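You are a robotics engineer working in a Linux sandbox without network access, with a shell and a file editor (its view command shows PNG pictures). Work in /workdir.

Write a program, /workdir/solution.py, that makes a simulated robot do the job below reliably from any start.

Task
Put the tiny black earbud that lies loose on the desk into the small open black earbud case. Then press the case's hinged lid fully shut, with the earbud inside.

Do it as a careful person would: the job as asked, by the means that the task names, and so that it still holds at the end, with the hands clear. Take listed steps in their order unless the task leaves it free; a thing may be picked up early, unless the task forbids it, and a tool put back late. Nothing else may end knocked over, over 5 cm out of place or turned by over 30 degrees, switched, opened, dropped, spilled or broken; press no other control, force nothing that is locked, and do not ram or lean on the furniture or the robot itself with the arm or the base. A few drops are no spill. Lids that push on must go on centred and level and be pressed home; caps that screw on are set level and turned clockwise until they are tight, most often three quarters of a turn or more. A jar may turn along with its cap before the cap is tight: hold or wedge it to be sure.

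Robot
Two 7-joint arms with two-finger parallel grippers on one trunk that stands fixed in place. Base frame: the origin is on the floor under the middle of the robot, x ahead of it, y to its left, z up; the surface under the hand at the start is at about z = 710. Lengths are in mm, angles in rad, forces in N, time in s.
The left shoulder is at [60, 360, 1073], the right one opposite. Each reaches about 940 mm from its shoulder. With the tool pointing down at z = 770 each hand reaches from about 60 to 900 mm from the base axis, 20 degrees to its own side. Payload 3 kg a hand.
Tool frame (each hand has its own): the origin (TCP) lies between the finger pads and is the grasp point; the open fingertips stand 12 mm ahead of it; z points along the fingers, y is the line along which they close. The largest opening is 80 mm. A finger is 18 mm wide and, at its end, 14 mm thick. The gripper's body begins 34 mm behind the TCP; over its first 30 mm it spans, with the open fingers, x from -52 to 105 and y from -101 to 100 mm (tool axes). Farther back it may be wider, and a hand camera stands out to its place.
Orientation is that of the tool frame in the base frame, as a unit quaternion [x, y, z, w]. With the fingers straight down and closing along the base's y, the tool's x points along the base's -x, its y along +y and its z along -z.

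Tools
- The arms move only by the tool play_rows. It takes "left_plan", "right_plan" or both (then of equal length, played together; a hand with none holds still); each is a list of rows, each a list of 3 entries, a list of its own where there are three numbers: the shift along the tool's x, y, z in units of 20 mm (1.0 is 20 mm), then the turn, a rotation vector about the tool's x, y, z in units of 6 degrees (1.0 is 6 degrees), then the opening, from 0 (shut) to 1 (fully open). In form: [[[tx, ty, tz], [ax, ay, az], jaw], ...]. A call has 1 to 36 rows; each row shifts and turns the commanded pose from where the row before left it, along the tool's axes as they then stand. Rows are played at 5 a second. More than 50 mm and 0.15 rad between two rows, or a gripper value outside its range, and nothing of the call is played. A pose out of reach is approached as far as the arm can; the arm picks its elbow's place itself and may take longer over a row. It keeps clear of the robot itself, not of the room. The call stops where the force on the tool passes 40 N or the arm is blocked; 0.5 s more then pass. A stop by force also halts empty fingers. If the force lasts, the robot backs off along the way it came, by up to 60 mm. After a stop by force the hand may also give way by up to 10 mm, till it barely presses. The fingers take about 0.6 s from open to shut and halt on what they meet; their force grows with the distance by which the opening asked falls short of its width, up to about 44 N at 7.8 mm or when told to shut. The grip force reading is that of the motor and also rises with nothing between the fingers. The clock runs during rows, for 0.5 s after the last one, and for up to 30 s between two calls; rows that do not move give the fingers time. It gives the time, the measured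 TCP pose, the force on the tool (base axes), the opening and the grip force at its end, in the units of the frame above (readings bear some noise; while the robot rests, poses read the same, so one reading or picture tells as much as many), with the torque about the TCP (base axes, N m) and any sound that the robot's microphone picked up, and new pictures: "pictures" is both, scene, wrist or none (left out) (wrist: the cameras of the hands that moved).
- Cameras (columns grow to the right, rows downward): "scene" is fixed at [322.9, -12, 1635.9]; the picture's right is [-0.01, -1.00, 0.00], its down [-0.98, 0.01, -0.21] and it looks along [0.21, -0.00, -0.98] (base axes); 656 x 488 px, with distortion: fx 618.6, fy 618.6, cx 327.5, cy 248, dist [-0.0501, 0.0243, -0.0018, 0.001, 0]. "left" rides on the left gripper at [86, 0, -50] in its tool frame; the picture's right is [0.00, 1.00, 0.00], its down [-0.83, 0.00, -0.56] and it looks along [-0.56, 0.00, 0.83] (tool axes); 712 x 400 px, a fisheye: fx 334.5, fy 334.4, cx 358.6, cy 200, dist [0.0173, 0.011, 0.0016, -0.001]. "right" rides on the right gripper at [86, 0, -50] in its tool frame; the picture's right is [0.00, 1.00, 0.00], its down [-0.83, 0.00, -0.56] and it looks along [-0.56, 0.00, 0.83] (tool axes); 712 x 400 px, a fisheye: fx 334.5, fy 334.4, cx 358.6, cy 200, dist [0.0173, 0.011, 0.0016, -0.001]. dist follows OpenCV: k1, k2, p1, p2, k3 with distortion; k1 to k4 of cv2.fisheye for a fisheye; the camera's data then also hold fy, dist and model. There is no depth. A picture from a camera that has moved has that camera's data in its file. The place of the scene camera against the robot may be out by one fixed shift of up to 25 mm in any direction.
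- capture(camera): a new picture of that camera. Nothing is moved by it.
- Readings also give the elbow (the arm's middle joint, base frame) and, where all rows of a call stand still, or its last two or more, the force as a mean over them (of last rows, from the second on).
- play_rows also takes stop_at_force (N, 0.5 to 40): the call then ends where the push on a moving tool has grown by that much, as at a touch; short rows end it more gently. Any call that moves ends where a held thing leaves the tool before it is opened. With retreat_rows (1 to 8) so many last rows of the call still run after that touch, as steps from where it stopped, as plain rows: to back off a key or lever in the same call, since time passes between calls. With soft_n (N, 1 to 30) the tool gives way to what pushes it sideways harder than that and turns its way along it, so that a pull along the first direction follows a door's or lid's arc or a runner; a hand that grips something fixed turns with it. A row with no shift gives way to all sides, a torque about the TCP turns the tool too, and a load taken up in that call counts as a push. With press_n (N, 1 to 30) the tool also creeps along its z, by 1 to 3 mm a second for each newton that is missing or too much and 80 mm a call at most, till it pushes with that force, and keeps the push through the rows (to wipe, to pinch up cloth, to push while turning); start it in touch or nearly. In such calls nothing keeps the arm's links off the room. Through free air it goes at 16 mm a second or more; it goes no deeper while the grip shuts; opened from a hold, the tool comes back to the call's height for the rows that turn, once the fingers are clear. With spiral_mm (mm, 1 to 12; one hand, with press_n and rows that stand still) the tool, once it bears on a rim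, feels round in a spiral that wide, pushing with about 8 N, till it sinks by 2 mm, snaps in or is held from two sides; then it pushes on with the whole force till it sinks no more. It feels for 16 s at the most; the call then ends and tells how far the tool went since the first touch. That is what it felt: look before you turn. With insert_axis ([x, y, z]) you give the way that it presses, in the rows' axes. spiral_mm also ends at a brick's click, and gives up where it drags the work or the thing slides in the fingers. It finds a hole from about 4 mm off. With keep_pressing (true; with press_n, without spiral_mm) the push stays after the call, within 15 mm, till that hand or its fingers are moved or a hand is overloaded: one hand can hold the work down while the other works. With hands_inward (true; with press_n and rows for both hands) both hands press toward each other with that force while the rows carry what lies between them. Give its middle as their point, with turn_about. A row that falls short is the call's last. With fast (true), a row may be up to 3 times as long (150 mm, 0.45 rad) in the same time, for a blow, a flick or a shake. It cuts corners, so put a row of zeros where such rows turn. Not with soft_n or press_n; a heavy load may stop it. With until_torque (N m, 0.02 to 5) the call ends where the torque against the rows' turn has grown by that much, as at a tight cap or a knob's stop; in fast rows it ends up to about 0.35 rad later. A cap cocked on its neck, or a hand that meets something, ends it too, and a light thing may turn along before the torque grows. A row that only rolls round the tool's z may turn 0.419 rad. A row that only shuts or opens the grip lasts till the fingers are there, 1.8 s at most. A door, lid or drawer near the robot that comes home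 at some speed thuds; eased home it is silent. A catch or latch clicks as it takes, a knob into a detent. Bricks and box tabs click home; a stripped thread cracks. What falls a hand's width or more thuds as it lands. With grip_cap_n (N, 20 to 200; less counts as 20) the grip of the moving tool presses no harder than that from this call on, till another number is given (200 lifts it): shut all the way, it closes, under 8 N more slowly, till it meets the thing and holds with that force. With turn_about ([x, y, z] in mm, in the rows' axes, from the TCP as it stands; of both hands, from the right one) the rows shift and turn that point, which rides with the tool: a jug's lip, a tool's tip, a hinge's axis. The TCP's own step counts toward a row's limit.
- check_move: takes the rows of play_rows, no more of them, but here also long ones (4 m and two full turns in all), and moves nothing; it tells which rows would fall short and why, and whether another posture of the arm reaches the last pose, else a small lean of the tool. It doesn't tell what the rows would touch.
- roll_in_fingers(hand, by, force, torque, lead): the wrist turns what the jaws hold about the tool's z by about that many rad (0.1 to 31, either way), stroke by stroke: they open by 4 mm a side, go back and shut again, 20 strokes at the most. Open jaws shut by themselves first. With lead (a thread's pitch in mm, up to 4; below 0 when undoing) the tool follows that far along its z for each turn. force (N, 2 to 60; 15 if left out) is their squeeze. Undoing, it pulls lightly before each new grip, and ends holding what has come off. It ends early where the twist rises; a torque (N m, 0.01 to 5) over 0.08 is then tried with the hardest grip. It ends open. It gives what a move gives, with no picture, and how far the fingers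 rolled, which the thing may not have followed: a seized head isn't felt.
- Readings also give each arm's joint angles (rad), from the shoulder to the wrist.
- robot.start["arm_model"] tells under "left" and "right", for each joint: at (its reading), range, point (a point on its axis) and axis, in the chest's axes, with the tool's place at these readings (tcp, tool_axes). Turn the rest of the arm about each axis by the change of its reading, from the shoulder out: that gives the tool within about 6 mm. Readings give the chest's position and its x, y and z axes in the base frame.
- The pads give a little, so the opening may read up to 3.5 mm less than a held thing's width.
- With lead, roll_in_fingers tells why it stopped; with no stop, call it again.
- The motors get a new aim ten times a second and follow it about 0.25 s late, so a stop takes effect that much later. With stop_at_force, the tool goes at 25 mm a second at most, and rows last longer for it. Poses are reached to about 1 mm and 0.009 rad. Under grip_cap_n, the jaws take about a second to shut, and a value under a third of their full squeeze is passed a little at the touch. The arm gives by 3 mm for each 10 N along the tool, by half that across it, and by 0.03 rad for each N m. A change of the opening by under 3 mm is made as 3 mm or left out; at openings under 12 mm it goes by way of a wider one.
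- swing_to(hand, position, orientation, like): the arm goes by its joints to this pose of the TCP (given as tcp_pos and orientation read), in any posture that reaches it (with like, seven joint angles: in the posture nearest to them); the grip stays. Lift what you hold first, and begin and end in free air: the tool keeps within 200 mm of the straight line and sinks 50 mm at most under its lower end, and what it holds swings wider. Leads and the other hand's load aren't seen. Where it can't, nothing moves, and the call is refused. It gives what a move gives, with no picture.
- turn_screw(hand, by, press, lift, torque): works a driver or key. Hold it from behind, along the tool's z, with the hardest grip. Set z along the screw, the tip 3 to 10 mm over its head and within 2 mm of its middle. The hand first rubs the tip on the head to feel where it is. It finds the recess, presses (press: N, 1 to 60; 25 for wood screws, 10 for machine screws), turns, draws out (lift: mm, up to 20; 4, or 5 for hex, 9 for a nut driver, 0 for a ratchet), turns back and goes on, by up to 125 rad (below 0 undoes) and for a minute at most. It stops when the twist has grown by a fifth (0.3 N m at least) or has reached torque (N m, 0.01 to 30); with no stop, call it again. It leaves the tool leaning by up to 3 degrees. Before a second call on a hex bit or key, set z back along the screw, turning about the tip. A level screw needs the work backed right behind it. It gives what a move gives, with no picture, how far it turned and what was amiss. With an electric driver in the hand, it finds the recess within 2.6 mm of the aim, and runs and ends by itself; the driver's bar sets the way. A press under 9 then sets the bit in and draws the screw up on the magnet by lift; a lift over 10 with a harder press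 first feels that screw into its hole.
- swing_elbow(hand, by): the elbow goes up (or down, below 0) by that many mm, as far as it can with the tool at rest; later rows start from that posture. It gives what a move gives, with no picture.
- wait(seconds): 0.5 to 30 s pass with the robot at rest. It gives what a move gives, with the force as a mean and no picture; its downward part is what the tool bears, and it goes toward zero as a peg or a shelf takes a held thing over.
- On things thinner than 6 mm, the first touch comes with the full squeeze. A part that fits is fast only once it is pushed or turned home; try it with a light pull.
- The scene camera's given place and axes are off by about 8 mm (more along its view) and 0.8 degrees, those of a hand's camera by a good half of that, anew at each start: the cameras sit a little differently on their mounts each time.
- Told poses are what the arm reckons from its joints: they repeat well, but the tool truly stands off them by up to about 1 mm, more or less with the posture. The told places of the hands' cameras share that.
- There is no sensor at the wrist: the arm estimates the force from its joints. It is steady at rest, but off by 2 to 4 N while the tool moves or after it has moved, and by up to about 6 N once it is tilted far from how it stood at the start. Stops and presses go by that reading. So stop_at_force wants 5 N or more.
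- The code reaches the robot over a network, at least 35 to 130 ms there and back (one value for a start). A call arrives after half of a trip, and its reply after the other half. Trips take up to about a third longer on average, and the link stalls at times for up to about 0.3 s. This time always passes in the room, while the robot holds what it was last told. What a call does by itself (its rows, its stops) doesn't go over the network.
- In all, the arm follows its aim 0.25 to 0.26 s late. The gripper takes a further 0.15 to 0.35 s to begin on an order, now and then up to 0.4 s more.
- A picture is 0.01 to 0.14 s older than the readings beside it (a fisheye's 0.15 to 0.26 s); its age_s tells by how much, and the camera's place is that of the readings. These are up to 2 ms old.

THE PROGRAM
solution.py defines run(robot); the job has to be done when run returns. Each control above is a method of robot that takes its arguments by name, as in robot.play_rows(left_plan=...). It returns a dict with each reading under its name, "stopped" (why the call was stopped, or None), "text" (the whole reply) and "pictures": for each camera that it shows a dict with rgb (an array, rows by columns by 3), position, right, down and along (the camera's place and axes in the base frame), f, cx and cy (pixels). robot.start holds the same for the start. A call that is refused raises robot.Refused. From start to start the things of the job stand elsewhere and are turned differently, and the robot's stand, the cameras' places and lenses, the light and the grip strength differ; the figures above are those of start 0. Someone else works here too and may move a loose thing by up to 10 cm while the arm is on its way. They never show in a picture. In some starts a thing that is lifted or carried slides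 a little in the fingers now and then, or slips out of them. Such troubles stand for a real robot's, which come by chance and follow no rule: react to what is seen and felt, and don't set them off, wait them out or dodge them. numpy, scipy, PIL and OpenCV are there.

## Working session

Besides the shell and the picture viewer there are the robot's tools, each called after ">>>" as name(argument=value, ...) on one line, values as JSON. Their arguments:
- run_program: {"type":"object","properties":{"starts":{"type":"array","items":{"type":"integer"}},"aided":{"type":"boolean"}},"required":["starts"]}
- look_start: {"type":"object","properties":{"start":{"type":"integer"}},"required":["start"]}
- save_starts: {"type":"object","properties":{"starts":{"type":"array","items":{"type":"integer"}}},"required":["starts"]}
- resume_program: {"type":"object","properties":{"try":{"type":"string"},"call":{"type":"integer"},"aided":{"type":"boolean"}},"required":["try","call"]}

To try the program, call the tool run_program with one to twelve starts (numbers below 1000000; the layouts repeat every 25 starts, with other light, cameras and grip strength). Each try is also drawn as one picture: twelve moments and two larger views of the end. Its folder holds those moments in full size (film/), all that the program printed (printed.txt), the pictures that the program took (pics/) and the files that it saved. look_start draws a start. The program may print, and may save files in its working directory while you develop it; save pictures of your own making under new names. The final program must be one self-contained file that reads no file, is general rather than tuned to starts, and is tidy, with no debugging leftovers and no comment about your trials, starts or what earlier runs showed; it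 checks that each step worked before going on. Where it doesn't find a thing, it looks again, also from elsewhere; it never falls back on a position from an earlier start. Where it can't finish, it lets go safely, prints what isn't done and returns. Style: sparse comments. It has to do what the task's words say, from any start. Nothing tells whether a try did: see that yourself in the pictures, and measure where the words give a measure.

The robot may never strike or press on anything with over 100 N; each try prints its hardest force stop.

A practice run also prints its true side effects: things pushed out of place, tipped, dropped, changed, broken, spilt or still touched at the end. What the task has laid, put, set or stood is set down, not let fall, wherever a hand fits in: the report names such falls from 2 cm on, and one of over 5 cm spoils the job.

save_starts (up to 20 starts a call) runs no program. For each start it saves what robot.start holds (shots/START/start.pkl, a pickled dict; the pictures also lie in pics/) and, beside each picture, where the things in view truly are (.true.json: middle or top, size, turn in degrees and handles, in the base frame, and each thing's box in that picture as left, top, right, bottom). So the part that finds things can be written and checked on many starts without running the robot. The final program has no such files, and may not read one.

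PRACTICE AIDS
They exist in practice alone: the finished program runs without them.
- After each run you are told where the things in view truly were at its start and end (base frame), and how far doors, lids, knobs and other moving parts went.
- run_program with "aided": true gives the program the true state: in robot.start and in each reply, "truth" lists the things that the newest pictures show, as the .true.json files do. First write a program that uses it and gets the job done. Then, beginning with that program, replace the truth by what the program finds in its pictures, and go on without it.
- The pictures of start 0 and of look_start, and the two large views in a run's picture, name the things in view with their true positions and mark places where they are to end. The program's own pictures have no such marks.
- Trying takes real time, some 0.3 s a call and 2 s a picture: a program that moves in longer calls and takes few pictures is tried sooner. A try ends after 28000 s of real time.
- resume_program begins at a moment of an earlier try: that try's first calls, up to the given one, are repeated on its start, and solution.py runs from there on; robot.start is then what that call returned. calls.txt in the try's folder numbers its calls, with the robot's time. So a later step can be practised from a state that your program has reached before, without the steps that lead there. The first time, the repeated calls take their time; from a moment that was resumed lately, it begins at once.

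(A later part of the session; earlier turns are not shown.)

```bash
cd /workdir; cat src/d_plan.py
```

```text
# ---------------------------------------------------------------- strokes: a few poses that do one thing, with a cost

def corners(strokes):
    return np.swapaxes(strokes, 0, 1)


def steps(strokes, step=7):
    """The poses along the strokes, last first."""
    return np.concatenate([between(corners(strokes), step)[::-1], strokes[None, :, 0]])


def keeps(poses, *rules):
    """Which strokes, given as their poses step by step, obey every rule (gap, shape, margin)."""
    clear = np.ones(poses.shape[1], bool)
    for step in poses:
        for gap, shape, margin in rules:
            clear[clear] = least(gap, shape, step[clear]) > margin
    return clear


def case_alone(lid):
    """The gap to the case in its own frame."""
    return functools.partial(case_gap, case=np.array([0, 0, 0, 0, lid]))


def dipping(goal, rise, slant=1):
    """Strokes that come down to the goal, along the fingers or (slant 0) upright."""
    down = tool_axes(goal)[..., 2]
    down[:, :2] *= np.reshape(slant, (-1, 1))
    return np.stack([shifted(goal, down * (rise / down[:, 2])[:, None]), goal], 1)


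def tip_over(spot, height, yaw, pitch, side):
    """Poses with a fingertip's lowest part at that spot; side 0 is both fingers, shut."""
    poses = np.c_[np.zeros((len(yaw), 2)), height + tip_drop(pitch), yaw, pitch, 80 * np.abs(side)]
    tip = np.c_[-8.75 * np.sign(pitch), 47 * side, np.full(len(yaw), 12)]
    poses[:, :2] = spot - np.einsum("nij,nj->ni", tool_axes(poses), tip)[:, :2]
    return poses


def pick_strokes(bud):
    """Grips from all sides. Off centre, one finger sweeps the earbud to the other."""
    grips = np.array([(46, 0), (64, 16), (64, -16), (80, 22), (80, -22), (80, 27), (80, -27)])
    hovers = np.array([(0, 30, 0), (25, 25, 4), (-25, 25, 4), (40, 12, 9), (-40, 12, 9)])
    yaw, pitch, grip, hover = combine(range(0, 360, 6), PITCHES, range(len(grips)), range(len(hovers))).T
    (opening, aside), (back, up, penalty) = grips[grip.astype(int)].T, hovers[hover.astype(int)].T
    goal = np.c_[bud[:2] + heading(yaw - 90) * aside[:, None], bud[2] + 1.5 + tip_drop(pitch), yaw, pitch, opening]
    cost = penalty + (pitch / 12) ** 2 + (aside / 7) ** 2 + (wrap(yaw - bud[3], 90) / 7) ** 2
    cost += np.abs(wrap(yaw - bud[3], 180)) / 45
    return np.stack([shifted(goal, np.c_[heading(yaw) * back[:, None], up]), goal], 1), cost


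@functools.cache
def insert_strokes(grip_pitch, width, lid, shallow):
    """In the case's frame, each as deep as it can go or (shallow) with the fingers hardly past the rim.

    Only jaws that close along the case's length fit in. An earbud that is let go at a tilt, or clips
    the rim, tumbles and may end upright in the lid's way.
    """
    cargo, gap, found, costs = held_bud(grip_pitch), case_alone(lid), [], []
    left = combine(range(0, 360, 10), PITCHES, (0, -10, 10))
    left = left[np.abs(left[:, 1] - grip_pitch) <= np.where(left[:, 0] % 180 == 90, 24, 0)]
    for fall, across in combine((1, 3, 5, 8, 11) * (not shallow) + (14, 17.5, 21, 26, 31), (0, -2, 2)):
        yaw, pitch, along = left.T
        goal = np.c_[np.zeros((len(left), 3)), yaw, pitch, np.full(len(left), width)]
        points = placed(cargo, goal)
        goal[:, :2] = np.c_[along, 0 * along + across] - points[..., :2].mean(1)
        goal[:, 2] = CASE_FLOOR + fall + np.maximum(tip_drop(pitch) - 1.5, -points[..., 2].min(1))
        strokes = dipping(goal, max(CASE_RIM + 11 - CASE_FLOOR - fall, 6))
        fit = keeps(steps(strokes), (gap, FINGERS, 2.8 if shallow or fall < 10 else 2), (gap, cargo, 0.8), (gap, PALM, 4))
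        fit[fit] = keeps(steps(opened(strokes[fit], width + RELEASE)), (gap, FINGERS, 0.7))
        cost = (pitch / 12) ** 2 + np.abs(along) / 3 + across ** 2 + np.abs(pitch - grip_pitch) * (0.2 + fall ** 2 / 16)
        found.append(strokes[fit])
        costs.append(cost[fit] + 1.3 * fall + 40 * (fall > 20))
        left = left[~fit]
    return np.concatenate(found), np.concatenate(costs)


def lid_spot(length, depth, angle):
    """Where a point of the lid lies, that far from the hinge and from the lid's rim."""
    return HINGE + turn("x", -angle) @ [0, -length, depth]


@functools.cache
def shut_strokes(angle):
    """In the case's frame: a fingertip rides on the lid as it turns.

    The hinge is too stiff for a level push, which would only slide the case. So an upright lid is
    drawn over by its top edge while the finger bears on it; after that it can be pressed down.
    """
    yaw, pitch, side, along = combine(range(0, 360, 10), PITCHES, (0, 1, -1), (0, -10, 10)).T
    ahead, aside = np.abs(heading(yaw)).T
    sole = np.where(side, 7, 14) * ahead + 8.75 * aside * (pitch == 0)  # half the tip's lowest part, across the case
    if angle > UPRIGHT:
        spots = [lid_spot(LID_LENGTH, 6, stage) + [0, 0, 1] for stage in (angle, (angle + LEANING) / 2, LEANING)]
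        back = -sole  # a load on the edge's far side would hold the lid open
    else:
        spots = [lid_spot(27, LID, stage) for stage in (angle, angle / 2, 0)]
        back = sole
    spots = [spots[0] + [0, 0, 16], *spots, spots[-1] * [1, 1, 0] + [0, 0, spots[0][2] + 8]]
    strokes = np.stack([tip_over(np.c_[along, across + back], height, yaw, pitch, side) for _, across, height in spots], 1)
    fit = keeps(corners(strokes), (case_alone(LID_OPEN), PALM, 4))
    cost = (pitch / 12) ** 2 + (14 - sole) / 2 + 4 * np.abs(side) + np.abs(along) / 3
    return strokes[fit], cost[fit]


def riding(pose, case, end):
    """From above the lid: the poses that keep the fingertip on it, without slipping, till it stands at end."""
    poses, count = [], int((case[4] - end) / 5) + 2
    forward = np.r_[heading(case[3] - 90), 0] * np.radians(case[4] - end) / (count - 1)
    for angle in np.linspace(case[4], end, count):
        for _ in range(8):
            gaps = lid_gap(points := placed(TIP_SKIN, pose), [*case[:4], angle])
            pose = raised(pose, -gaps.min())
        poses.append(pose)
        pose = shifted(pose, forward * (points[gaps.argmin(), 2] - case[2] - CASE_RIM))
    return np.array(poses)


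@functools.cache
def hook_strokes(along, lid):
    """In the case's frame: one finger dips into it, that far from its middle."""
    found, costs = [], []
    left = combine(range(0, 360, 10), PITCHES, (1, -1), (0, 1))
    for depth, inward, across in combine((9, 6), (0, 4), (0, -4, 4)):
        yaw, pitch, side, slant = left.T
        goal = tip_over(np.array([along - np.sign(along) * inward, across]), CASE_RIM - depth, yaw, pitch, side)
        strokes = dipping(goal, depth + 7, slant)
        fit = keeps(steps(strokes), (case_alone(lid), FINGERS, 2.2))
        fit[fit] = keeps(corners(strokes[fit]), (case_alone(lid), PALM, 6))
        found.append(strokes[fit])
        costs.append(((pitch / 12) ** 2 + inward / 2 + abs(across) / 2 + 9 - depth)[fit])
        left = left[~fit]
    return np.concatenate(found), np.concatenate(costs)


@functools.cache
def clasp_strokes(lid):
    """In the case's frame: grips on the shut case or on its upright lid, across it or end to end."""
    side, skew, pitch, along, slant = combine(
        range(0, 360, 90), (0, -12, 12, -24, 24), range(-60, 79, 6) if lid else PITCHES,
        (0, -13, 13, -24, 24) if lid else (0, -9, 9, -16, 16), (1, 0, 2)).T
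    endwise = side % 180 > 0
    goal = np.c_[along, 0 * along, 3 + tip_drop(pitch), side + skew, pitch, np.where(endwise, 80, 30 if lid else 58)]
    if lid:
        goal[:, 1], goal[:, 2] = lid_spot(20, LID / 2, lid)[1], np.where(endwise, 41, 49 - (along / 9) ** 2)
        goal[:, :3] -= 4 * tool_axes(goal)[..., 2]
    strokes = dipping(goal, (62 if lid else 39.3) + tip_drop(pitch) - goal[:, 2], slant)
    fit = (~endwise | (along == 0)) & ((np.abs(skew) < 20) | endwise & (not lid)) & ((pitch != 0) | (slant == 1))
    fit[fit] = keeps(steps(strokes[fit]), (case_alone(lid), HAND, 4))
    cost = (pitch / 14) ** 2 + np.abs(along) / 3 + 8 * (endwise != bool(lid)) + np.abs(skew) / 2 + np.abs(slant - 1)
    return strokes[fit], cost[fit]


def stray(places, home):
    """How far out of place a thing is; 1 is the most that it may be."""
    return np.maximum(np.linalg.norm(places[..., :2] - home[:2], axis=-1) / 50, np.abs(wrap(places[..., 3] - home[3])) / 30)


def trailed(case, along, pulls, count=12):
    """The places that the case passes while a finger inside draws it along; it swings in behind the finger."""
    places, step = [np.tile(case, (len(pulls), 1))], pulls * (1 - 6 / np.linalg.norm(pulls, axis=1, keepdims=True)) / count
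    for _ in range(count):
        place = places[-1].copy()
        lever = along[:, None] * heading(place[:, 3])
        place[:, 3] += np.degrees(lever[:, 0] * step[:, 1] - lever[:, 1] * step[:, 0]) / (along ** 2 + 44 ** 2)
        place[:, :2] += lever + step - along[:, None] * heading(place[:, 3])
        places.append(place)
    return np.array(places)


# ---------------------------------------------------------------- planning

def cheapest(graph):
    """The nodes on the cheapest way from the first to the last, or None."""
    before = sparse.csgraph.dijkstra(graph, indices=0, return_predecessors=True)[1]
    chain = [len(before) - 1]
    while chain[-1] > 0:
        chain.append(before[chain[-1]])
    return np.array(chain[::-1]) if chain[-1] == 0 else None


def shunned(poses, faults):
    return 5.0 ** (span(poses[:, None], faults) < 55).sum(1)


class Planner:
    """Chooses strokes and routes for one arm among the furniture, the case and the earbud."""

    MARGINS = np.array([ROOMY, 11.0])

    def __init__(self, arm, room, case, bud, grip=None, daring=False, wary=False, shallow=False):
        self.arm, self.room, self.case, self.bud, self.grip = arm, room, case, bud, grip
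        self.daring, self.shallow, self.low = daring, shallow, grip is not None and not wary
        self.lid = 0 if case is None or case[4] <= AJAR else 10 * int(case[4] / 10 + 0.65)
        self.shape = HAND if grip is None else np.vstack([HAND, held_bud(grip[0])])

    def case_gap(self, points):
        return np.full(points.shape[:-1], 99.0) if self.case is None else case_gap(points, self.case)

    def bud_gap(self, points):
        return np.full(points.shape[:-1], 99.0) if self.bud is None else bud_gap(points, self.bud)

    def gaps(self, poses):
        """For each pose, its distance from the furniture and from all else."""
        points = placed(self.shape, poses)
        low = points[..., 2] < DESK + 75
        others = np.full(low.shape, 99.0)
        others[low] = np.min([gap(points[low]) for gap in (self.room.ground_gap, self.case_gap, self.bud_gap)], 0)
        return np.stack([self.room.gap(points).min(-1), others.min(-1)], -1)

    def rank(self, strokes, cost, fits=None, tight=None, count=6):
        """The best few strokes that are safe and within reach, as (cost, stroke)."""
        tight = tight or (GRAZING if self.daring else TIGHT)
        strokes = self.arm.unwrapped(strokes)
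        travel = span(self.arm.pose, strokes[:, 0])
        cost = cost + (0.01 if self.grip is None else 0.03) * travel + 2 * (travel > 12)
        order = np.argsort(cost)
        order = order[self.arm.within_reach(strokes[order]).all(1)]
        best = []
        for batch in np.array_split(order, len(order) // 400 + 1):
            if not len(batch) or len(best) >= count and best[-1][0] < cost[batch[0]]:
                break
            batch = batch[keeps(corners(strokes[batch]), (self.room.gap, PALM[::6], tight),
                                (self.room.gap, self.shape, tight), (self.room.ground_gap, PALM, 6))]
            if len(batch) and fits:
                batch = batch[fits(strokes[batch])]
            if len(batch):
                slack, room = self.arm.foresee(self.room, corners(strokes[batch]), jump=True).min(1)
                room = np.minimum(room, least(self.room.gap, self.shape, steps(strokes[batch], 14)).min(0))
                total = cost[batch] + np.interp(room, [GRAZING, 10, ROOMY], [80, 24, 0]) + 30 * np.maximum(0.2 - slack, 0)
                good = (room > tight) & (slack > 0)
                best = sorted(best + list(zip(total[good], batch[good])))[:count]
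        return [(total, strokes[number]) for total, number in best]

    def exposure(self, poses):
        """The harm if the earbud slipped here: it may bounce off the desk, and it is hard to see on the mat."""
        spot, height = poses[:, :3], poses[:, 2] - DESK
        return (self.grip is not None) * (6 * (self.room.from_edge(spot) < height / 2) + 2 * (self.room.level(spot) > DESK))

    def rates(self, poses, limits):
        """What a mm of travel costs. The earbud is best carried low over the bare desk; else the hand flies high."""
        gaps = np.concatenate([self.gaps(part) for part in np.array_split(poses, len(poses) // 200 + 1)])
        height = poses[:, 2] - DESK
        extra = np.maximum(height - 50, 0) / 5 if self.low else np.maximum(95 - height, 0) / 25
        extra += self.exposure(poses)
        extra += ((np.maximum(self.MARGINS - gaps, 0) / [3.5, 3]) ** 2).sum(-1)
        return np.where((gaps < limits).any(-1), BARRED, 1 + extra)

    def tolls(self, a, b, limits, faults):
        """What straight legs cost."""
        poses = np.linspace(a, b, 12).reshape(-1, 6)
        return span(a, b) * (self.rates(poses, limits) * shunned(poses, faults)).reshape(12, -1).mean(0)

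    def scatter(self, start, goal, count):
        """Random poses round the straight way, between the start and the goal."""
        share = RANDOM.uniform(-0.3, 1.3, (count, 1)).clip(0, 1)
        spread = RANDOM.choice([12, 25, 50, 100], (count, 1)) * [1, 1, 1, 0.3, 0.12, 0]
        spread[::2, 2] *= 0.15 if self.low else 1.3
        poses = start + share * (goal - start) + RANDOM.normal(size=(count, 6)) * spread
        return np.vstack([start, poses[self.arm.within_reach(poses) & (poses[:, 2] > DESK + 15)], goal])

    def route(self, stroke, count):
        """A cheap free path to the stroke's start over so many random poses, as (cost, path), or None."""
        start, goal, faults = self.arm.pose, stroke[0], np.zeros((0, 6))
        limits = np.minimum(self.gaps(np.array([start, goal])).min(0) - 1, [TIGHT + 2, 5])
        nodes = self.scatter(start, goal, count)
        rate = self.rates(nodes, limits)
        nodes, rate = nodes[rate < BARRED], rate[rate < BARRED]
        length, near = spatial.KDTree(nodes * SPAN).query(nodes * SPAN, min(20, len(nodes)))
        graph = sparse.csr_array(((length * (1 + length / 60) * (rate[:, None] + rate[near]) / 2).ravel(),
                                  (np.repeat(range(len(nodes)), near.shape[1]), near.ravel())))
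        graph = graph.maximum(graph.T)
        for _ in range(150):
            chain = cheapest(graph)
            if chain is None or len(faults) > min(count, 6):
                return None
            a, b = chain[:-1], chain[1:]
            barred = self.tolls(nodes[a], nodes[b], limits, faults[:0]) > BARRED / 12
            if barred.any():
                graph[a[barred], b[barred]] = np.inf
                continue
            i, j = np.triu_indices(len(chain), 1)
            i, j = np.array([i, j])[:, (j - i < 3) | (i % 2 + j % 2 == 0) | (j == len(chain) - 1)]
            shortcuts = 25 + self.tolls(nodes[chain[i]], nodes[chain[j]], limits, faults)
            path = nodes[chain[cheapest(sparse.csr_array((shortcuts, (i, j)), (len(chain),) * 2))]]
            poses, whole = between(path, 6), np.concatenate([path[1:], stroke[1:]])
            rates, (slack, room) = self.rates(poses, limits - 1), self.arm.foresee(self.room, whole[:, None])[..., 0]
            at_work = room[len(between(path, 25)) - 1:].min()
            strained = (slack <= 0) | (room < min(room[0] - 1, np.clip(at_work - 1, GRAZING, TIGHT + 2)))
            bad = np.concatenate([poses[rates == BARRED], between([start, *whole], 25)[strained]])
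            if not len(bad):
                return rates.mean() * span(path[:-1], path[1:]).sum(), path[1:]
            faults = np.vstack([faults, bad[len(bad) // 2]])
            graph.data *= shunned(nodes, faults[-1:])[graph.indices]
        return None

    def looks(self, target, yaw, distance, slant, opening):
        """Poses from which the hand's camera has a free view of the target in the middle of its picture."""
        swing, tilt, scale = combine(range(-120, 121, 15), range(-30, 16, 5), (0.85, 1, 1.15, 1.4)).T
        poses = opened(np.c_[np.zeros((len(swing), 3)), yaw + swing, 34 - slant + tilt, 0 * swing], opening)
        axes = tool_axes(poses)
        eyes = target - (scale * distance)[:, None] * (axes @ SIGHT)
        poses[:, :3] = eyes - axes @ CAMERA
        view = self.room.gap(np.linspace(eyes, target + [0, 0, 25], 20)).min(0)
        cost = np.abs(swing) + np.abs(tilt) + 100 * np.abs(scale - 1) + 4 * np.maximum(30 - view, 0)
        high = keeps(poses[None], (self.room.ground_gap, HAND, 70))
        return self.rank(poses[high, None], (cost + 10 * self.exposure(poses))[high], tight=25)

    def eases(self):
        """Free poses near by, first those that leave the joints the most travel."""
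        poses = self.arm.pose + RANDOM.normal(size=(800, 6)) * [60, 60, 40, 30, 20, 0]
        poses = poses[(self.gaps(poses) > [25, 40]).all(1) & (np.abs(poses[:, 4]) < 50)]
        if not len(poses):
            return []
        return self.rank(poses[:, None], -300 * self.arm.foresee(self.room, poses[None])[0, -1], tight=25)

    def picks(self):
        def fits(strokes):
            closing = [strokes[:, -1] * [1, 1, 1, 1, 1, share] for share in (0.7, 0.45, 0.2)]
            return keeps(np.concatenate([closing, steps(strokes, 12)]),
                         (self.room.ground_gap, FINGERS, 1.2), (self.case_gap, HAND, 4))

        strokes, cost = pick_strokes(self.bud)
        prospects = self.prospects()
        cost += np.interp(strokes[:, -1, 4], PITCHES, np.minimum(prospects - prospects.min(), REGRIP))
        spot = strokes[:, -1, :3]
        good = (self.room.level(spot) == self.bud[2]) & (self.room.from_edge(spot) > 8)
        return self.rank(strokes[good], cost[good], fits)

    def lays(self):
        """Strokes that set the held earbud down on the bare desk."""
        bay, (pitch, width) = self.room.bay(sky=35), self.grip
        crowding = np.maximum(70 - self.room.sky(bay), 0) + np.maximum(110 - np.linalg.norm(bay - self.case[:3], axis=1), 0)
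        spot, yaw = combine(range(len(bay)), range(0, 360, 30)).T.astype(int)
        goal = np.c_[bay[spot] + [0, 0, 2 + tip_drop(pitch)], yaw, np.tile([pitch, width], (len(yaw), 1))]
        strokes = dipping(goal, 25, 0)
        clear = keeps(corners(strokes), (self.case_gap, FINGERS, 25), (self.case_gap, PALM, 10))
        return self.rank(strokes[clear], crowding[spot[clear]] / 2)

    def inserts(self, grip=None, **options):
        strokes, cost = insert_strokes(*grip or self.grip, self.lid, self.shallow)
        return self.rank(attach(strokes, self.case), cost, **options)

    def prospects(self):
        """What putting the earbud in will cost after a grip at each pitch."""
        return np.array([(self.inserts((pitch, 15), count=1) or [(BARRED,)])[0][0] for pitch in PITCHES])

    def shuts(self, **options):
        strokes, cost = shut_strokes(round(self.case[4] / 4) * 4)
        return self.rank(attach(strokes, self.case), cost, **options)

    def clasps(self, **options):
        strokes, cost = clasp_strokes(self.lid)
        return self.rank(attach(strokes, self.case), cost, **options)

    def carries(self, goals, misses):
        """Strokes that lift the case a little and set it down at one of those places."""
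        def fits(strokes):
            return keeps(steps(strokes, 14), (self.bud_gap, HAND, 4))

        goals = np.c_[goals[:, :3], self.case[3] + wrap(goals[:, 3] - self.case[3])]
        clasps = self.clasps(count=9999)
        if not clasps or not len(goals):
            return []
        cost, first = map(np.array, zip(*clasps[::len(clasps) * len(goals) // 150000 + 1]))
        lasts = [attach(shifted(first[:, ::-1], -self.case[:3]), goal - [0, 0, 0, self.case[3]]) for goal in goals]
        strokes = [np.concatenate([first, raised(first[:, 1:], 8), raised(last[:, :1], 8), last], 1) for last in lasts]
        return self.rank(np.concatenate(strokes), np.add.outer(misses, cost).ravel(), fits)

    def returns(self, home):
        shifts = np.vstack([circle(radius, 0, count) for radius, count in ((0, 1), (14, 6), (26, 10), (35, 14))])
        spot, twist = combine(range(len(shifts)), (0, -10, 10, -19, 19)).T
        shifts = shifts[spot.astype(int)]
        goals = home[:4] + np.c_[shifts, twist]
        miss = (np.linalg.norm(shifts, axis=1) / 11) ** 2 + (twist / 7) ** 2
        good = self.passable(np.array([np.broadcast_to(home[:4], goals.shape), goals]))
        return self.carries(goals[good], miss[good])

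    def regrips(self, home, homeward):
        """Strokes that set the case down for another grip, turned as at home: in the middle of the open, or at its edge."""
        bay = self.room.bay(sky=40) if homeward else self.room.bay()
        spot, twist = combine(range(0, len(bay), 3), (0, -30, 30, -60, 60)).T
        goals = np.c_[bay[spot.astype(int)], home[3] + twist]
        miss = np.linalg.norm(goals[:, :3] - (home[:3] if homeward else bay.mean(0)), axis=1) + np.abs(twist) / 2
        fresh = stray(goals, self.case) > 0.8
        return self.carries(goals[fresh], miss[fresh])

    def rescues(self, home):
        """Strokes that carry the case some way toward the open and toward how it stood at home."""
        def plight(places):
            astray = np.linalg.norm(places[:, :2] - home[:2], axis=1) + np.abs(wrap(places[:, 3] - home[3]))
            return self.room.from_bay(places) + astray / 2 + np.maximum(120 - self.bud_gap(places[:, :3]), 0) / 4

        here = self.case[:4]
        goals = here + combine(*[range(-120, 121, 15)] * 2, [0], range(-90, 91, 15))
        goals = goals[plight(goals) < plight(here[None]) - 8]
        goals = goals[self.passable(np.linspace(here + 0 * goals, goals, 8))]
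        return self.carries(goals, 40 + plight(goals))

    def returnable(self, home):
        """Whether the case is in its place, or could be taken back there once it is shut."""
        shut = Planner(self.arm, self.room, np.r_[self.case[:4], 0], None)
        return stray(self.case, home) < 0.72 or bool(shut.clasps(tight=15, count=1))

    def workable(self, tight):
        """Whether what is left to do can be done with the case where it stands."""
        if self.bud is not None:
            kinds = [insert_strokes(pitch, 15, self.lid, self.shallow) for pitch in PITCHES[PITCHES > -30]]
            strokes, cost = map(np.concatenate, zip(*kinds))
            good = cost < (45 if tight > GRAZING else BARRED)
            if not self.rank(attach(strokes[good], self.case), cost[good], tight=tight, count=1):
                return False
        return bool(self.shuts(tight=tight, count=1))

    def pulls(self, worker, home, needed):
        """Strokes that draw the case to where the worker's hand can get at it, or at least toward there.

        Each comes as (cost, stroke, the case's place after it).
        """
        if self.daring and not needed:
            return []
        along, length, direction = combine((-16, 16), range(30, 211, 15), range(-114, 115, 12)).T
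        pulls = heading(self.case[3] + direction) * (np.sign(along) * length)[:, None]
        tracks = trailed(self.case, along, pulls)
        ends, free = tracks[-1], self.passable(tracks)

        def hooks(useful, order, extra, count, good=lambda end: True):
            found, tried = [], []
            for i in np.flatnonzero(useful)[np.argsort(order[useful])]:
                like = [j for j in tried if along[j] == along[i]]
                if len(like) < count and all(np.linalg.norm(pulls[i] - pulls[j]) > 24 for j in like) and good(ends[i]):
                    tried.append(i)
                    found += self.hooks(along[i], pulls[i], tracks[:, i], extra[i])
            return found

        extra = (length + np.maximum(120 - self.bud_gap(ends[:, :3]), 0)) / 8 + 15 * (stray(ends, home) > 0.72)
        found = hooks(free & (self.room.sky(ends) > 45), extra, extra, 5,
                      lambda end: Planner(worker, self.room, end, self.bud, shallow=self.shallow).workable(17))
        if not any(cost < 70 for cost, *_ in found):
            now, left = self.room.from_bay(self.case), self.room.from_bay(ends)
            found += hooks(free & (left < now - 15) & (length < 100), left + length / 2, 50 + (left + length) / 8, 8)
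        return sorted(found, key=lambda entry: entry[0])[:8]

    def passable(self, track):
        """Which of the case's tracks stay away from the desk's and the mat's edges and from other things."""
        turned = np.concatenate([heading(track[..., 3]), 0 * track[..., :1]], -1)
        tips = track[..., :3] + np.multiply.outer([-16, 16], turned)
        room, clear = self.room, True
        for gap, margin in ((room.from_edge, 28), (room.from_mat_edge, 28), (self.bud_gap, 42), (room.gap, 35)):
            gaps = gap(tips).min(0)
            clear &= (gaps > np.minimum(margin, gaps[0] - 1)).all(0)
        return clear

    def hooks(self, along, pull, track, extra):
        def fits(strokes):
            clear = keeps(steps(strokes, 15), (self.room.ground_gap, FINGERS, 3), (self.bud_gap, HAND, 4))
            for share, place in zip(np.linspace(0, 1, len(track))[2::2], track[2::2]):
                poses = strokes[None, clear, 1] + share * np.r_[pull, 0, 0, 0, 0]
                lid = functools.partial(lid_gap, case=place)
                clear[clear] = keeps(poses, (lid, PALM, 5), (lid, FINGERS, 0))
            return clear

        strokes, cost = hook_strokes(along, self.lid)
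        strokes = attach(strokes, self.case)
        strokes = np.concatenate([strokes, shifted(strokes[:, ::-1], np.r_[pull, 0])], 1)
        cost = cost + extra + abs(track[-1, 3] - track[0, 3]) / 8
        return [(*entry, track[-1]) for entry in self.rank(strokes, cost, fits, count=2)]
```

```bash
cd /workdir; cat src/e_job.py
```

```text
# ---------------------------------------------------------------- the job

class Job:
    # High above anything that can stand on a desk in front of the robot.
    FIRST_LOOKS = np.array([[420, -150, 1090, 90, 20, 80], [400, -100, 1090, 0, 10, 80], [400, -250, 1090, 45, 10, 80.0]])
    # The spot on the desk, the heading, the distance, the slant and the opening.
    OVERVIEWS = [([120, 110, 0], 0, 400, 14, 44), ([130, 130, 0], 90, 320, 34, 10), ([170, 220, 0], 10, 300, 50, 60),
                 ([260, 120, 0], 60, 260, 30, 60), ([150, -40, 0], 0, 280, 15, 60), ([60, 150, 0], 130, 260, 15, 60)]

    def __init__(self, robot):
        self.robot = robot
        self.arms = [Arm(robot, "right"), Arm(robot, "left")]
        self.room = self.case = self.home = self.bud = self.grip = self.way_back = None
        self.unsure = {"case", "earbud"}
        self.stowed = self.latched = self.cramped = self.ill_held = self.shallow = self.shaken = False
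        self.picks = self.pulls = self.presses = self.regrips = self.false_alarms = 0
        self.glimpse = self.hunch = 0  # signs that the earbud is in the case: from pictures, from where it left the hand

    # Getting about

    def planner(self, arm=None, daring=False):
        return Planner(arm or self.arm, self.room, self.case, self.bud, self.grip, daring, bool(self.unsure), self.shallow)

    def options(self, rank, arm):
        return rank(self.planner(arm)) or [(cost + 100, *rest) for cost, *rest in rank(self.planner(arm, daring=True))]

    def offers(self, rank, extra=lambda arm: 0):
        """Each hand that has strokes for a step, with them, the best first."""
        offers = [(arm, self.options(rank, arm)) for arm in self.arms if arm is self.arm or self.grip is None]
        return sorted((offer for offer in offers if offer[1]),
                      key=lambda offer: offer[1][0][0] + 8 * (offer[0] is not self.arm) + extra(offer[0]))

    def go(self, ranked):
        """Travel to the start of the best stroke that has a route; returns its entry, or None."""
        planner = self.planner()
        for entry in ranked:
            length = span(self.arm.pose, entry[1][0])
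            routes = [(0, entry[1][:1])] if length < 12 else []
            for count, fair in ((0, 0), (2500, 1.7), (25000, 4)):
                if not routes or min(route[0] for route in routes) > fair * (length + 60):
                    routes += filter(None, [planner.route(entry[1], count)])
            if routes:
                self.way_back = None
                self.arm.move(*min(routes, key=lambda route: route[0])[1], step=22)
                return entry
        return None

    def park(self):
        offsets = combine([0], [0], (0, -110, -220), range(-180, 180, 45), (0, -20, 20), [0])
        if not self.go(self.planner().rank(self.arm.home + offsets[:, None], span(0, offsets) / 25)):
            raise OutOfReach("no safe way to draw the hand back")

    def approach(self, what, thing, rank, offers=None):
        """Hover at the start of a stroke and make sure that the thing is still there; returns the entry's rest."""
        for arm, ranked in self.offers(rank) if offers is None else offers:
            if arm is not self.arm:
                self.park()
                self.arm = arm
                if not arm.calibrated:
                    self.calibrate()
                ranked = self.options(rank, arm)
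            if entry := self.go(ranked):
                stroke = shifted(entry[1], np.broadcast_to(self.confirm(thing), entry[1][:, :3].shape))
                self.arm.move(stroke[0])
                self.way_back = stroke[0]
                return stroke, *entry[2:]
        raise OutOfReach(f"no safe way to {what}")

    # Looking

    def look(self):
        self.arm.rest()
        picture = self.robot.capture(camera=self.arm.side)["pictures"][self.arm.side]
        return View(picture, *self.arm.measured(), self.arm.read("width"), self.arm.mount, self.grip is not None)

    def tour(self, outlooks):
        """A view from each of the outlooks that the hand can get to."""
        for *outlook, opening in outlooks:
            if self.go(self.planner().looks(*outlook, opening if self.grip is None else self.grip[1])):
                yield self.look()

    def overviews(self):
        return [(to_world(np.array(spot, float), self.room.corner), yaw + self.room.corner[3], *rest)
                for spot, yaw, *rest in self.OVERVIEWS]

    def find_desk(self):
        for arm in self.arms:
            arm.move(arm.home, step=35)
        views = []
        for pose, yaws in zip(self.FIRST_LOOKS, ([0], [0], range(-24, 25, 3))):
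            self.arm.move(pose, step=35)
            views.append(self.look().mask(None))
            corner = sweep(views, desk_outline, combine(range(200, 800, 140), (-230, -90, 50), [DESK], yaws), 70, 5)[0]
            if match(views, desk_outline, corner, NO_SHIFT, 5)[0] > 0.65:
                self.room = Room(corner)
                return
        raise Retry("the desk is not in view")

    def calibrate(self):
        views, score, corner = [], 0, None
        for view in self.tour(self.overviews()):
            views.append(view)
            if len(views) > 1:
                score, corner = calibrate(views, self.room)
            if score > 0.82:
                break
        if score < 0.6:
            raise Retry("the pictures don't fit the desk")
        if not any(arm.calibrated for arm in self.arms):
            self.room.corner = corner
        self.arm.calibrated = True
        self.search(views)

    def search(self, views):
        if "case" in self.unsure:
            case = find_case(views, self.room, self.case, self.latched)
            if case is None:
                return
            case[4] = np.clip(case[4], 0, LID_OPEN)
            self.case, self.home = case, case.copy() if self.home is None else self.home
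            self.unsure.remove("case")
        if "earbud" in self.unsure:
            bud = find_bud(views, self.room, self.case)
            if bud is not None:
                self.bud, self.hunch, self.glimpse = bud, 0, 0
                self.unsure.remove("earbud")
            elif self.picks:
                self.glimpse = max(self.glimpse, filled(views[-1], self.case))
                if self.hunch == 1 and self.glimpse > 0.6:
                    self.stowed, self.unsure = True, set()

    def survey(self):
        """Look for what may have moved: first where it was, then all over the desk."""
        last, yaw = self.case if "case" in self.unsure or self.bud is None else self.bud, self.arm.pose[3]
        if self.bud is None and self.grip is None and self.picks:
            yaw = self.case[3] + 90 + np.clip(wrap(yaw - self.case[3] - 90), -90, 90)  # not from behind the lid
        near = [] if last is None else [(last[:3], yaw, 190, 17, 60), (last[:3], yaw + 80, 230, 17, 60)]
        for view in self.tour(near + self.overviews()):
            self.search([view])
            if not self.unsure:
                return
        if self.unsure == {"earbud"} and self.glimpse + self.hunch > 0.64:  # it lies nowhere else
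            self.stowed, self.unsure = True, set()
        else:
            raise Retry(f"the {min(self.unsure)} is nowhere to be seen")

    def confirm(self, thing):
        """The slight shift by which the thing's place is corrected."""
        outline, place = (case_outline, self.case) if thing == "case" else (bud_outline, self.bud)
        score, rival, shift = slip(self.look().mask(self.room), outline, place)
        if score < 0.45 - 0.1 * self.false_alarms or rival > 0.17 + 0.1 * self.false_alarms:
            self.false_alarms += 1
            raise Retry(f"the {thing} is not seen where it was")
        self.false_alarms = 0
        place[:3] += shift
        return shift

    # Handling

    def lower(self, goal, short):
        """Go down gently; a touch up to that far short of the goal counts as arriving."""
        try:
            self.arm.move(goal, stop_at_force=9)
        except Retry:
            if self.arm.pose[2] > goal[2] + short:
                raise

    def trail(self, stroke, case):
        _, hook, end, way_out = stroke
        self.lower(hook, 1)
        self.way_back = None
        self.arm.move(end, way_out)
        self.case = case
        self.unsure.add("case")

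    def carry(self, stroke):
        _, grip, *carry, way_out = stroke
        self.lower(grip, 2)
        if self.arm.squeeze() < grip[5] / 4:
            raise Retry("the case is not between the fingers")
        self.way_back = None
        self.arm.move(*carry[:-1])
        self.set_down(opened(carry[-1], min(grip[5] - 3, 77)), 12)
        self.case[:4] = np.r_[to_world(to_local(self.case[:3], grip), carry[-1]), self.case[3] + carry[-1][3] - grip[3]]
        self.unsure.add("case")
        self.arm.move(way_out)

    def pull(self, worker, needed=True):
        """Bring the case into the open: with one finger in it or, if that can't be done, by its lid."""
        def rank(planner):
            return planner.pulls(worker, self.home, needed) or (planner.rescues(self.home) if needed else [])

        if self.pulls > 5:
            raise OutOfReach("moving the case makes no room")
        stroke, *place = self.approach("bring the case out", "case", rank)
        self.pulls += 1
        (self.trail if place else self.carry)(stroke, *place)

    def pick(self, offers):
        (hover, goal), = self.approach("grip the earbud", "earbud", Planner.picks, offers)
        self.lower(goal, 2)
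        width = self.arm.squeeze()
        if not 9 < width < 23:
            raise Retry("the earbud is not between the fingers")
        self.grip, self.bud, self.picks = (goal[4], round(width)), None, self.picks + 1
        self.arm.move(opened(hover, width))
        self.ill_held = width > 19 or self.picks < 3 and askew(self.look(), goal[4]) > 0.6

    def stranded(self):
        return not any(self.planner(arm).returnable(self.home) for arm in self.arms)

    def fetch(self):
        """Pick the earbud up, once the same hand can get at the case."""
        cramped, self.cramped = self.cramped or self.stranded(), False
        roomy = {arm: not cramped and self.planner(arm).workable(12) for arm in self.arms}
        offers = self.offers(Planner.picks, lambda arm: 60 * (not roomy[arm]))
        worker = offers[0][0] if offers else self.arm
        if roomy[worker] if offers else bud_gap(self.case[:3], self.bud) > 130:
            return self.pick(offers)
        try:
            self.pull(worker, needed=cramped or not offers or not self.planner(worker).workable(TIGHT))
        except OutOfReach:
            self.pick([offer for offer in self.offers(Planner.picks) if self.planner(offer[0]).workable(GRAZING)])

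    def set_down(self, goal, short):
        self.lower(goal, short)
        if self.arm.read("width") < 8:
            raise Retry("nothing is between the fingers")
        self.arm.release(max(self.arm.read("width"), goal[5] - 2) + RELEASE)
        return self.arm.pose[5]

    def insert(self, offers):
        (hover, goal), = self.approach("put the earbud in", "case", Planner.inserts, offers)
        self.ill_held = self.shallow = True  # if it meets the rim: grip anew, and don't go as deep again
        opening = self.set_down(goal, self.case[2] + CASE_RIM - 6 + tip_drop(goal[4]) - goal[2])
        self.grip, self.shallow, self.hunch, self.unsure = None, False, 1, {"case", "earbud"}
        self.arm.move(opened(hover, opening))

    def lay_down(self):
        """Set the earbud back on the desk; returns whether there was a way to."""
        if entry := self.go(self.planner().lays()):
            self.way_back, goal = entry[1]
            opening = self.set_down(goal, 10)
            self.grip, self.bud, self.unsure = None, np.r_[goal[:2], DESK, goal[3]], {"case", "earbud"}
            self.arm.move(opened(self.way_back, opening))
        return bool(entry)

    def deliver(self):
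        """Put the earbud in, or lay it down where a better grip can be had."""
        offers = self.offers(Planner.inserts)
        cost = offers[0][1][0][0] if offers else BARRED
        poor = self.ill_held or cost > self.planner().prospects()[PITCHES > -30].min() + REGRIP * self.picks
        if (poor and self.picks < 5 or self.picks < 2 and self.stranded()) and self.lay_down():
            return
        try:
            self.insert(offers)
        except OutOfReach:
            self.cramped = True
            if not self.lay_down():
                raise

    def feel(self, pose):
        """Come down on a surface expected at this pose; returns how much higher it lies."""
        self.arm.move(raised(pose, 3), step=4, hold=2)
        unloaded = self.arm.read("ft_force")[2]
        for depth in np.arange(0, 5, 0.8):
            self.arm.move(raised(pose, -depth), step=1.5, hold=2)
            rise = self.arm.read("tcp_pos")[2] - pose[2]
            if rise + depth > 1 and self.arm.read("ft_force")[2] - unloaded > 2.5:
                return rise
        raise Retry("the finger did not meet the lid")

    def draw_over(self, hover):
        arc = riding(hover, self.case, LEANING)
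        arc = raised(arc, self.feel(arc[0]))
        arc[:, 2] -= np.interp(np.linspace(self.case[4], LEANING, len(arc)), [55, 68, 78], [0.8, 1.5, 2.6])
        self.arm.move(arc[0], hold=2)
        self.arm.move(*arc, step=2)
        self.case[4] = LEANING

    def press(self, hover):
        """Press the lid down, a little deeper each time."""
        arc = riding(hover, self.case, 0)
        self.presses += 1
        self.arm.move(raised(arc[0], 3), *raised(arc, -1), raised(arc[-1], -1.5 - self.presses), step=3, hold=2)
        self.case[4] = 0

    def shut(self):
        """One stroke on the lid. Only the click of its catch tells that it is home."""
        stroke, = self.approach("shut the lid", "case", Planner.shuts)
        self.arm.clicked = False
        try:
            (self.draw_over if self.case[4] > UPRIGHT else self.press)(stroke[0])
            self.arm.move(stroke[-1])
        finally:
            self.latched |= self.arm.clicked
        self.unsure.add("case")

    def close(self):
        try:
            self.shut()
        except OutOfReach:
            if self.case[4] < 85:
                raise
            self.pull(self.arm)

    def put_back(self):
        try:
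            self.carry(*self.approach("put the case back", "case", lambda planner: planner.returns(self.home)))
        except OutOfReach:
            if self.regrips > 4:
                raise
            self.regrips += 1
            self.carry(*self.approach("put the case back", "case", lambda planner:
                                      planner.regrips(self.home, self.regrips % 2 == 0) or planner.rescues(self.home)))

    def recover(self):
        """Let go of anything but a well held earbud, back out, and trust no place."""
        self.shaken, way_back, self.way_back = False, self.way_back, None
        self.arm.rest()
        width = self.arm.read("width")
        if self.arm.squeezing and (self.grip is None or width < 8):
            self.grip, self.hunch = None, 0.15 * (np.linalg.norm(self.arm.pose[:2] - self.case[:2]) < 45)
            self.arm.release(min(width + 10, 80))
        if self.grip is None or not self.ill_held:
            self.unsure |= {"case"} if self.stowed or self.grip else {"case", "earbud"}
        if way_back is None:
            way_back = dipping(self.arm.pose[None], max(DESK + 48 - self.arm.pose[2], 0))[0, 0]
        self.arm.move(opened(way_back, self.arm.pose[5]))
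        if self.cramped:
            self.go(self.planner().eases())

    # What comes next

    def left_to_do(self):
        """What is amiss, each with the step that mends it, if there is one left."""
        astray = self.case is not None and stray(self.case, self.home) > 0.86
        steps = [(not self.stowed, "the earbud is not in the case", self.fetch if self.grip is None else self.deliver),
                 (not self.latched or self.case[4] > AJAR, "the lid is not shut", self.close if self.presses < 4 else None),
                 (astray, "the case is out of its place", self.put_back)]
        return [step[1:] for step in steps if step[0]]

    def next_step(self):
        needs = [(self.shaken, self.recover), (self.room is None, self.find_desk),
                 (not self.arm.calibrated, self.calibrate), (self.unsure, self.survey)]
        return next((step for needed, step in needs + self.left_to_do() if needed and step), None)

    def work(self):
        patience = 70
        while patience > 0 and (step := self.next_step()):
            patience -= 1
            try:
                step()
            except Retry as trouble:
                print(f"Trying again: {trouble}.")
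                self.shaken, self.cramped = True, isinstance(trouble, OutOfReach)
                patience -= 8 if self.cramped else 1

    def leave(self):
        """Set down whatever is held and clear the hand."""
        for _ in range(3):
            try:
                if self.shaken:
                    self.recover()
                if self.grip is None or self.lay_down():
                    return self.room and self.park()
            except Retry:
                self.shaken = True
        print("Not done: the hand is not drawn back.")


def run(robot):
    job = Job(robot)
    job.work()
    job.leave()
    lacking = [text for text, _ in job.left_to_do()]
    print(f"Not done: {'; '.join(lacking)}." if lacking else "Done: the earbud is in the case and the lid is shut.")
```

```bash
cd /workdir; cat src/a_geometry.py
```

```text
"""Put the loose earbud into its open case, then press the lid shut.

Lengths are in mm and angles in degrees. The place of a thing is [x, y, z, yaw], with the lid's
angle added for the case. A hand pose is [x, y, z, yaw, pitch, opening].
"""
import functools

import cv2
import numpy as np
from scipy import ndimage, optimize, sparse, spatial
from scipy.spatial.transform import Rotation

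DESK = 710.0
MAT = 4.0

CASE_HALF = np.array([32.65, 17.65])
CASE_CORNER, CASE_WALL, CASE_FLOOR, CASE_RIM = 14.0, 2.4, 3.5, 20.0
HINGE = np.array([0.0, 17.2, CASE_RIM])
LID, LID_LENGTH, LID_OPEN = 12.3, 36.0, 100.0
UPRIGHT, LEANING = 58, 48  # a lid that stands steeper than the first is drawn over to the second
AJAR = 20  # up to this angle, a picture doesn't tell the lid from a shut one
BUD_RADIUS, BUD_HEIGHT = 9.0, 12.0

PITCHES = np.arange(-48, 49, 6)
RELEASE = 5.0  # the jaws open by this much to let go inside the case
ROOMY, TIGHT, GRAZING = 22.0, 7.0, 3.0  # distances from the furniture: wanted, usual least, last resort

SPAN = np.array([1, 1, 1, 2.7, 3, 0.3])
REGRIP, BARRED = 35, 1e6  # costs, as the planner counts them
RANDOM = np.random.default_rng(0)


class Retry(Exception):
    """A step did not work; look again and start it anew."""


class OutOfReach(Retry):
    """The working hand has no safe way to do a step."""


# ---------------------------------------------------------------- geometry

def unit(v):
    return v / np.linalg.norm(v, axis=-1, keepdims=True)


def wrap(angle, period=360):
    return (angle + period / 2) % period - period / 2


def combine(*choices):
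    return np.stack(np.meshgrid(*choices, indexing="ij"), -1).reshape(-1, len(choices)).astype(float)


def heading(angle):
    return np.stack([np.cos(np.radians(angle)), np.sin(np.radians(angle))], -1)


def turn(axis, angle):
    c, s = heading(angle)
    return np.array([[c, -s, 0], [s, c, 0], [0, 0, 1]] if axis == "z" else [[1, 0, 0], [0, c, -s], [0, s, c]])


def to_world(points, place):
    return points @ turn("z", place[3]).T + place[:3]


def to_local(points, place):
    return (points - place[:3]) @ turn("z", place[3])


def attach(poses, place):
    """Poses given in a thing's frame, in the base frame."""
    return np.concatenate([to_world(poses[..., :3], place), poses[..., 3:] + [place[3], 0, 0]], -1)


def tool_axes(pose):
    yaw, pitch = np.radians(pose[..., 3]), np.radians(pose[..., 4])
    c, s, level, lean = np.cos(yaw), np.sin(yaw), np.cos(pitch), np.sin(pitch)
    columns = ([-c * level, -s * level, lean], [-s, c, 0 * c], [-c * lean, -s * lean, -level])
    return np.stack([np.stack(column, -1) for column in columns], -1)


def shifted(poses, by):
    return poses + np.concatenate([by, np.zeros_like(by)], -1)


def raised(poses, by):
    return poses + [0, 0, by, 0, 0, 0]


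def opened(poses, opening):
    return poses * [1, 1, 1, 1, 1, 0] + [0, 0, 0, 0, 0, opening]


def span(a, b):
    """About how far the hand's outer parts go between two poses."""
    return np.linalg.norm((b - a) * SPAN, axis=-1)


def between(path, step):
    """Evenly spaced poses along the path or paths, without the first."""
    legs = [np.linspace(a, b, int(span(a, b).max(initial=0) // step) + 2)[1:] for a, b in zip(path[:-1], path[1:])]
    return np.concatenate([np.asarray(path)[:0], *legs])


def box_points(low, high, step):
    points = combine(*(np.linspace(a, b, int((b - a) / step) + 2) for a, b in zip(low, high)))
    return points[((points == low) | (points == high)).any(1)]


def circle(radius, z, count):
    angle = np.linspace(0, 2 * np.pi, count, endpoint=False)
    return np.c_[radius * np.cos(angle), radius * np.sin(angle), np.full(count, z)]


def box_gap(points, low, high, corner=0.0):
    """Signed distance from a box whose upright edges are rounded."""
    x, y, z = np.moveaxis(np.maximum(np.subtract(low, points), np.subtract(points, high)), -1, 0)
    return edge_gap(edge_gap(x + corner, y + corner) - corner, z)


def rod_gap(points, a, b, radius, far_radius=None):
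    length = np.linalg.norm(np.subtract(b, a))
    offset = points - a
    along = offset @ np.subtract(b, a) / length
    across = np.sqrt(np.maximum((offset ** 2).sum(-1) - along ** 2, 0))
    across -= np.interp(along, [0, length], [radius, far_radius or radius])
    return edge_gap(across, np.maximum(-along, along - length))


def edge_gap(a, b):
    return np.hypot(np.maximum(a, 0), np.maximum(b, 0)) + np.minimum(np.maximum(a, b), 0)


def lid_gap(points, case):
    shut = (to_local(points, case) - HINGE) @ turn("x", -case[4]) + HINGE
    return box_gap(shut, [-CASE_HALF[0], HINGE[1] - LID_LENGTH, CASE_RIM], [*CASE_HALF, CASE_RIM + LID], CASE_CORNER)


def case_gap(points, case):
    gap = np.linalg.norm(points - case[:3], axis=-1) - 75
    near = gap < 30
    local, inner = to_local(points[near], case), CASE_HALF - CASE_WALL
    body = np.maximum(box_gap(local, [*-CASE_HALF, 0], [*CASE_HALF, CASE_RIM], CASE_CORNER),
                      -box_gap(local, [*-inner, CASE_FLOOR], [*inner, 99], CASE_CORNER - CASE_WALL))
    gap[near] = np.minimum(body, lid_gap(points[near], case))
    return gap


def bud_gap(points, bud):
    return rod_gap(points, bud[:3], bud[:3] + [0, 0, BUD_HEIGHT], BUD_RADIUS)


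# ---------------------------------------------------------------- the hand's shape, in the tool frame

def marked(points, side):
    """Points with a fourth entry: 1 or -1 on a finger, 0 where they don't move with the jaws."""
    return np.c_[points * [1, side or 1, 1], np.full(len(points), side)]


FINGER_TIP = box_points([-8.75, 0, -4.6], [8.75, 14.3, 12], 4.5)
FINGER_LINK = np.array([(x, 12 + out * 10 + y, -4.6 - back) for x, y, back, out in
                        ((x, y, back, min(back / 16.4, 1)) for x, y, back in
                         box_points([-10.5, -4, 3], [10.5, 4.5, 29], 7))])
FINGERS = np.vstack([marked(part, side) for side in (1, -1) for part in (FINGER_TIP, FINGER_LINK)])
TIP_SKIN = np.vstack([marked(box_points([-8.75, 0, -4.6], [8.75, 14.3, 12], 0.8), side) for side in (1, -1)])
WRIST_BULGE = np.array([(x * (1 + (y + 26) / 210), y, z) for x, y, z in box_points([-42, -91, -158], [42, -26, -110], 22)])
PALM = marked(np.vstack([
    box_points([-22, -103, -118], [22, 102, -34], 17),
    box_points([-53, -17, -85], [-30, 17, -47], 18),
    box_points([72, -15, -85], [106, 15, -50], 18),
    WRIST_BULGE,
    np.linspace([25, 0, -103], [75, 0, -80], 5),
    circle(33, -95, 10),
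    *(circle(46, z, 14) for z in range(-110, -300, -22))]), 0)
HAND = np.vstack([FINGERS, PALM])
LINK_RADIUS = 59.0
CAMERA, SIGHT = np.array([86, 0, -50]), np.array([-0.56, 0, 0.83])


def placed(shape, poses):
    axes = np.swapaxes(tool_axes(poses), -1, -2)
    spread = shape[:, 3:] * (poses[..., None, 5:] / 2 * axes[..., 1:2, :])
    return shape[:, :3] @ axes + spread + poses[..., None, :3]


def least(gap, shape, poses):
    """The smallest gap of any point of the shape, for each pose."""
    flat = poses.reshape(-1, 6)
    gaps = [gap(placed(shape, flat[i:i + 200])).min(1) for i in range(0, len(flat), 200)]
    return np.concatenate(gaps or [[]]).reshape(poses.shape[:-1])


def tip_drop(pitch):
    """How far the lowest corner of a finger lies under the TCP."""
    return 12 * np.cos(np.radians(pitch)) + 8.75 * np.abs(np.sin(np.radians(pitch)))


def held_bud(pitch):
    """The earbud's points in the tool frame after a grip at that pitch."""
    points = np.vstack([circle(BUD_RADIUS - inset, z, 8) for z, inset in ((0, 2), (3, 0.5), (9, 0.5), (BUD_HEIGHT, 2))])
    return marked((points - [0, 0, 1.5 + tip_drop(pitch)]) @ tool_axes(np.array([0, 0, 0, 0, pitch])), 0)


# ---------------------------------------------------------------- the workstation

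class Room:
    """The desk and what stands on it, laid out from the near left corner of its mat."""

    FRONT, LEFT, MAT_DEPTH = -4.5, 397.5, 338.5
    MIC = np.array([121.5, 216.5, 149.5])
    MIC_AXIS = np.array([-0.385, -0.894, -0.232])
    CELL, FIRST_CELL = 8.0, np.array([-400, -480, -10])

    def __init__(self, corner):
        self.corner = corner
        cells = np.moveaxis(np.indices((135, 150, 85)), 0, -1) * self.CELL + self.FIRST_CELL
        self.field = np.array([self.furniture(layer) for layer in cells], np.float32)

    def furniture(self, p):
        mic, axis = self.MIC, self.MIC_AXIS
        return np.min([
            rod_gap(p, mic + 77 * axis, mic - 65 * axis, 28),
            rod_gap(p, mic - 60 * axis, mic - 130 * axis, 20),
            rod_gap(p, [157, 310, 178], [258, 357, 174], 19),  # the microphone's boom
            rod_gap(p, [33, 325, 90], [248, 352, 115], 15),
            rod_gap(p, [33, 325, 0], [33, 325, 110], 20),
            rod_gap(p, [248, 352, 90], [248, 352, 195], 20),
            box_gap(p, [-18, 285, -20], [65, 361, 20]),
            rod_gap(p, [318.5, 98.5, 0], [318.5, 98.5, 172], 30, 40),  # tumbler
            box_gap(p, [160, 385, -20], [255, 570, 192]),  # headset
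            box_gap(p, [2, -600, -20], [228, -162, 28]),  # keyboard
            box_gap(p, [342, -900, -20], [800, 22, 165]),  # phone, monitors and their riser
            box_gap(p, [362, -900, -20], [800, 152, 100]),
            box_gap(p, [447, -900, 220], [800, 158, 700]),
            box_gap(p, [455, 220, -20], [800, 370, 280])], 0)  # lamp

    def gap(self, points):
        cells = np.moveaxis((to_local(points, self.corner) - self.FIRST_CELL) / self.CELL, -1, 0)
        return ndimage.map_coordinates(self.field, cells, order=1, mode="nearest", prefilter=False)

    def mat_gap(self, points):
        return box_gap(to_local(points, self.corner), [0, -900, -400], [self.MAT_DEPTH, 0, MAT], 8)

    def ground_gap(self, points):
        """Distance from the desk top, the mat and the robot's own shelf."""
        gap = points[..., 2] - DESK
        low = gap < 60
        desk = edge_gap(gap[low], -3 - self.from_edge(points[low]))
        shelf = box_gap(points[low], [-500, -900, 0], [185, 900, 742])
        gap[low] = np.min([desk, self.mat_gap(points[low]), shelf], 0)
        return gap

    def sky(self, places):
        """How much room there is above the places."""
        return self.gap(places[:, None, :3] + np.outer([70, 110, 150, 190], [0, 0, 1])).min(1)

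    def bay(self, sky=62):
        """Points of the bare desk with that much room above them."""
        points = to_world(combine(range(40, 180, 10), range(45, 200, 10), [0]), self.corner)
        return points[self.sky(points) > sky]

    def from_bay(self, places):
        return spatial.KDTree(self.bay()).query(places[..., :3])[0]

    def from_mat_edge(self, points):
        return np.abs(self.mat_gap(points * [1, 1, 0] + [0, 0, DESK - 200]))

    def level(self, points):
        return DESK + MAT * (self.mat_gap(points * [1, 1, 0] + [0, 0, DESK]) < 0)

    def from_edge(self, points):
        local = to_local(points, self.corner)
        return np.minimum(local[..., 0] - self.FRONT, self.LEFT - local[..., 1])
```

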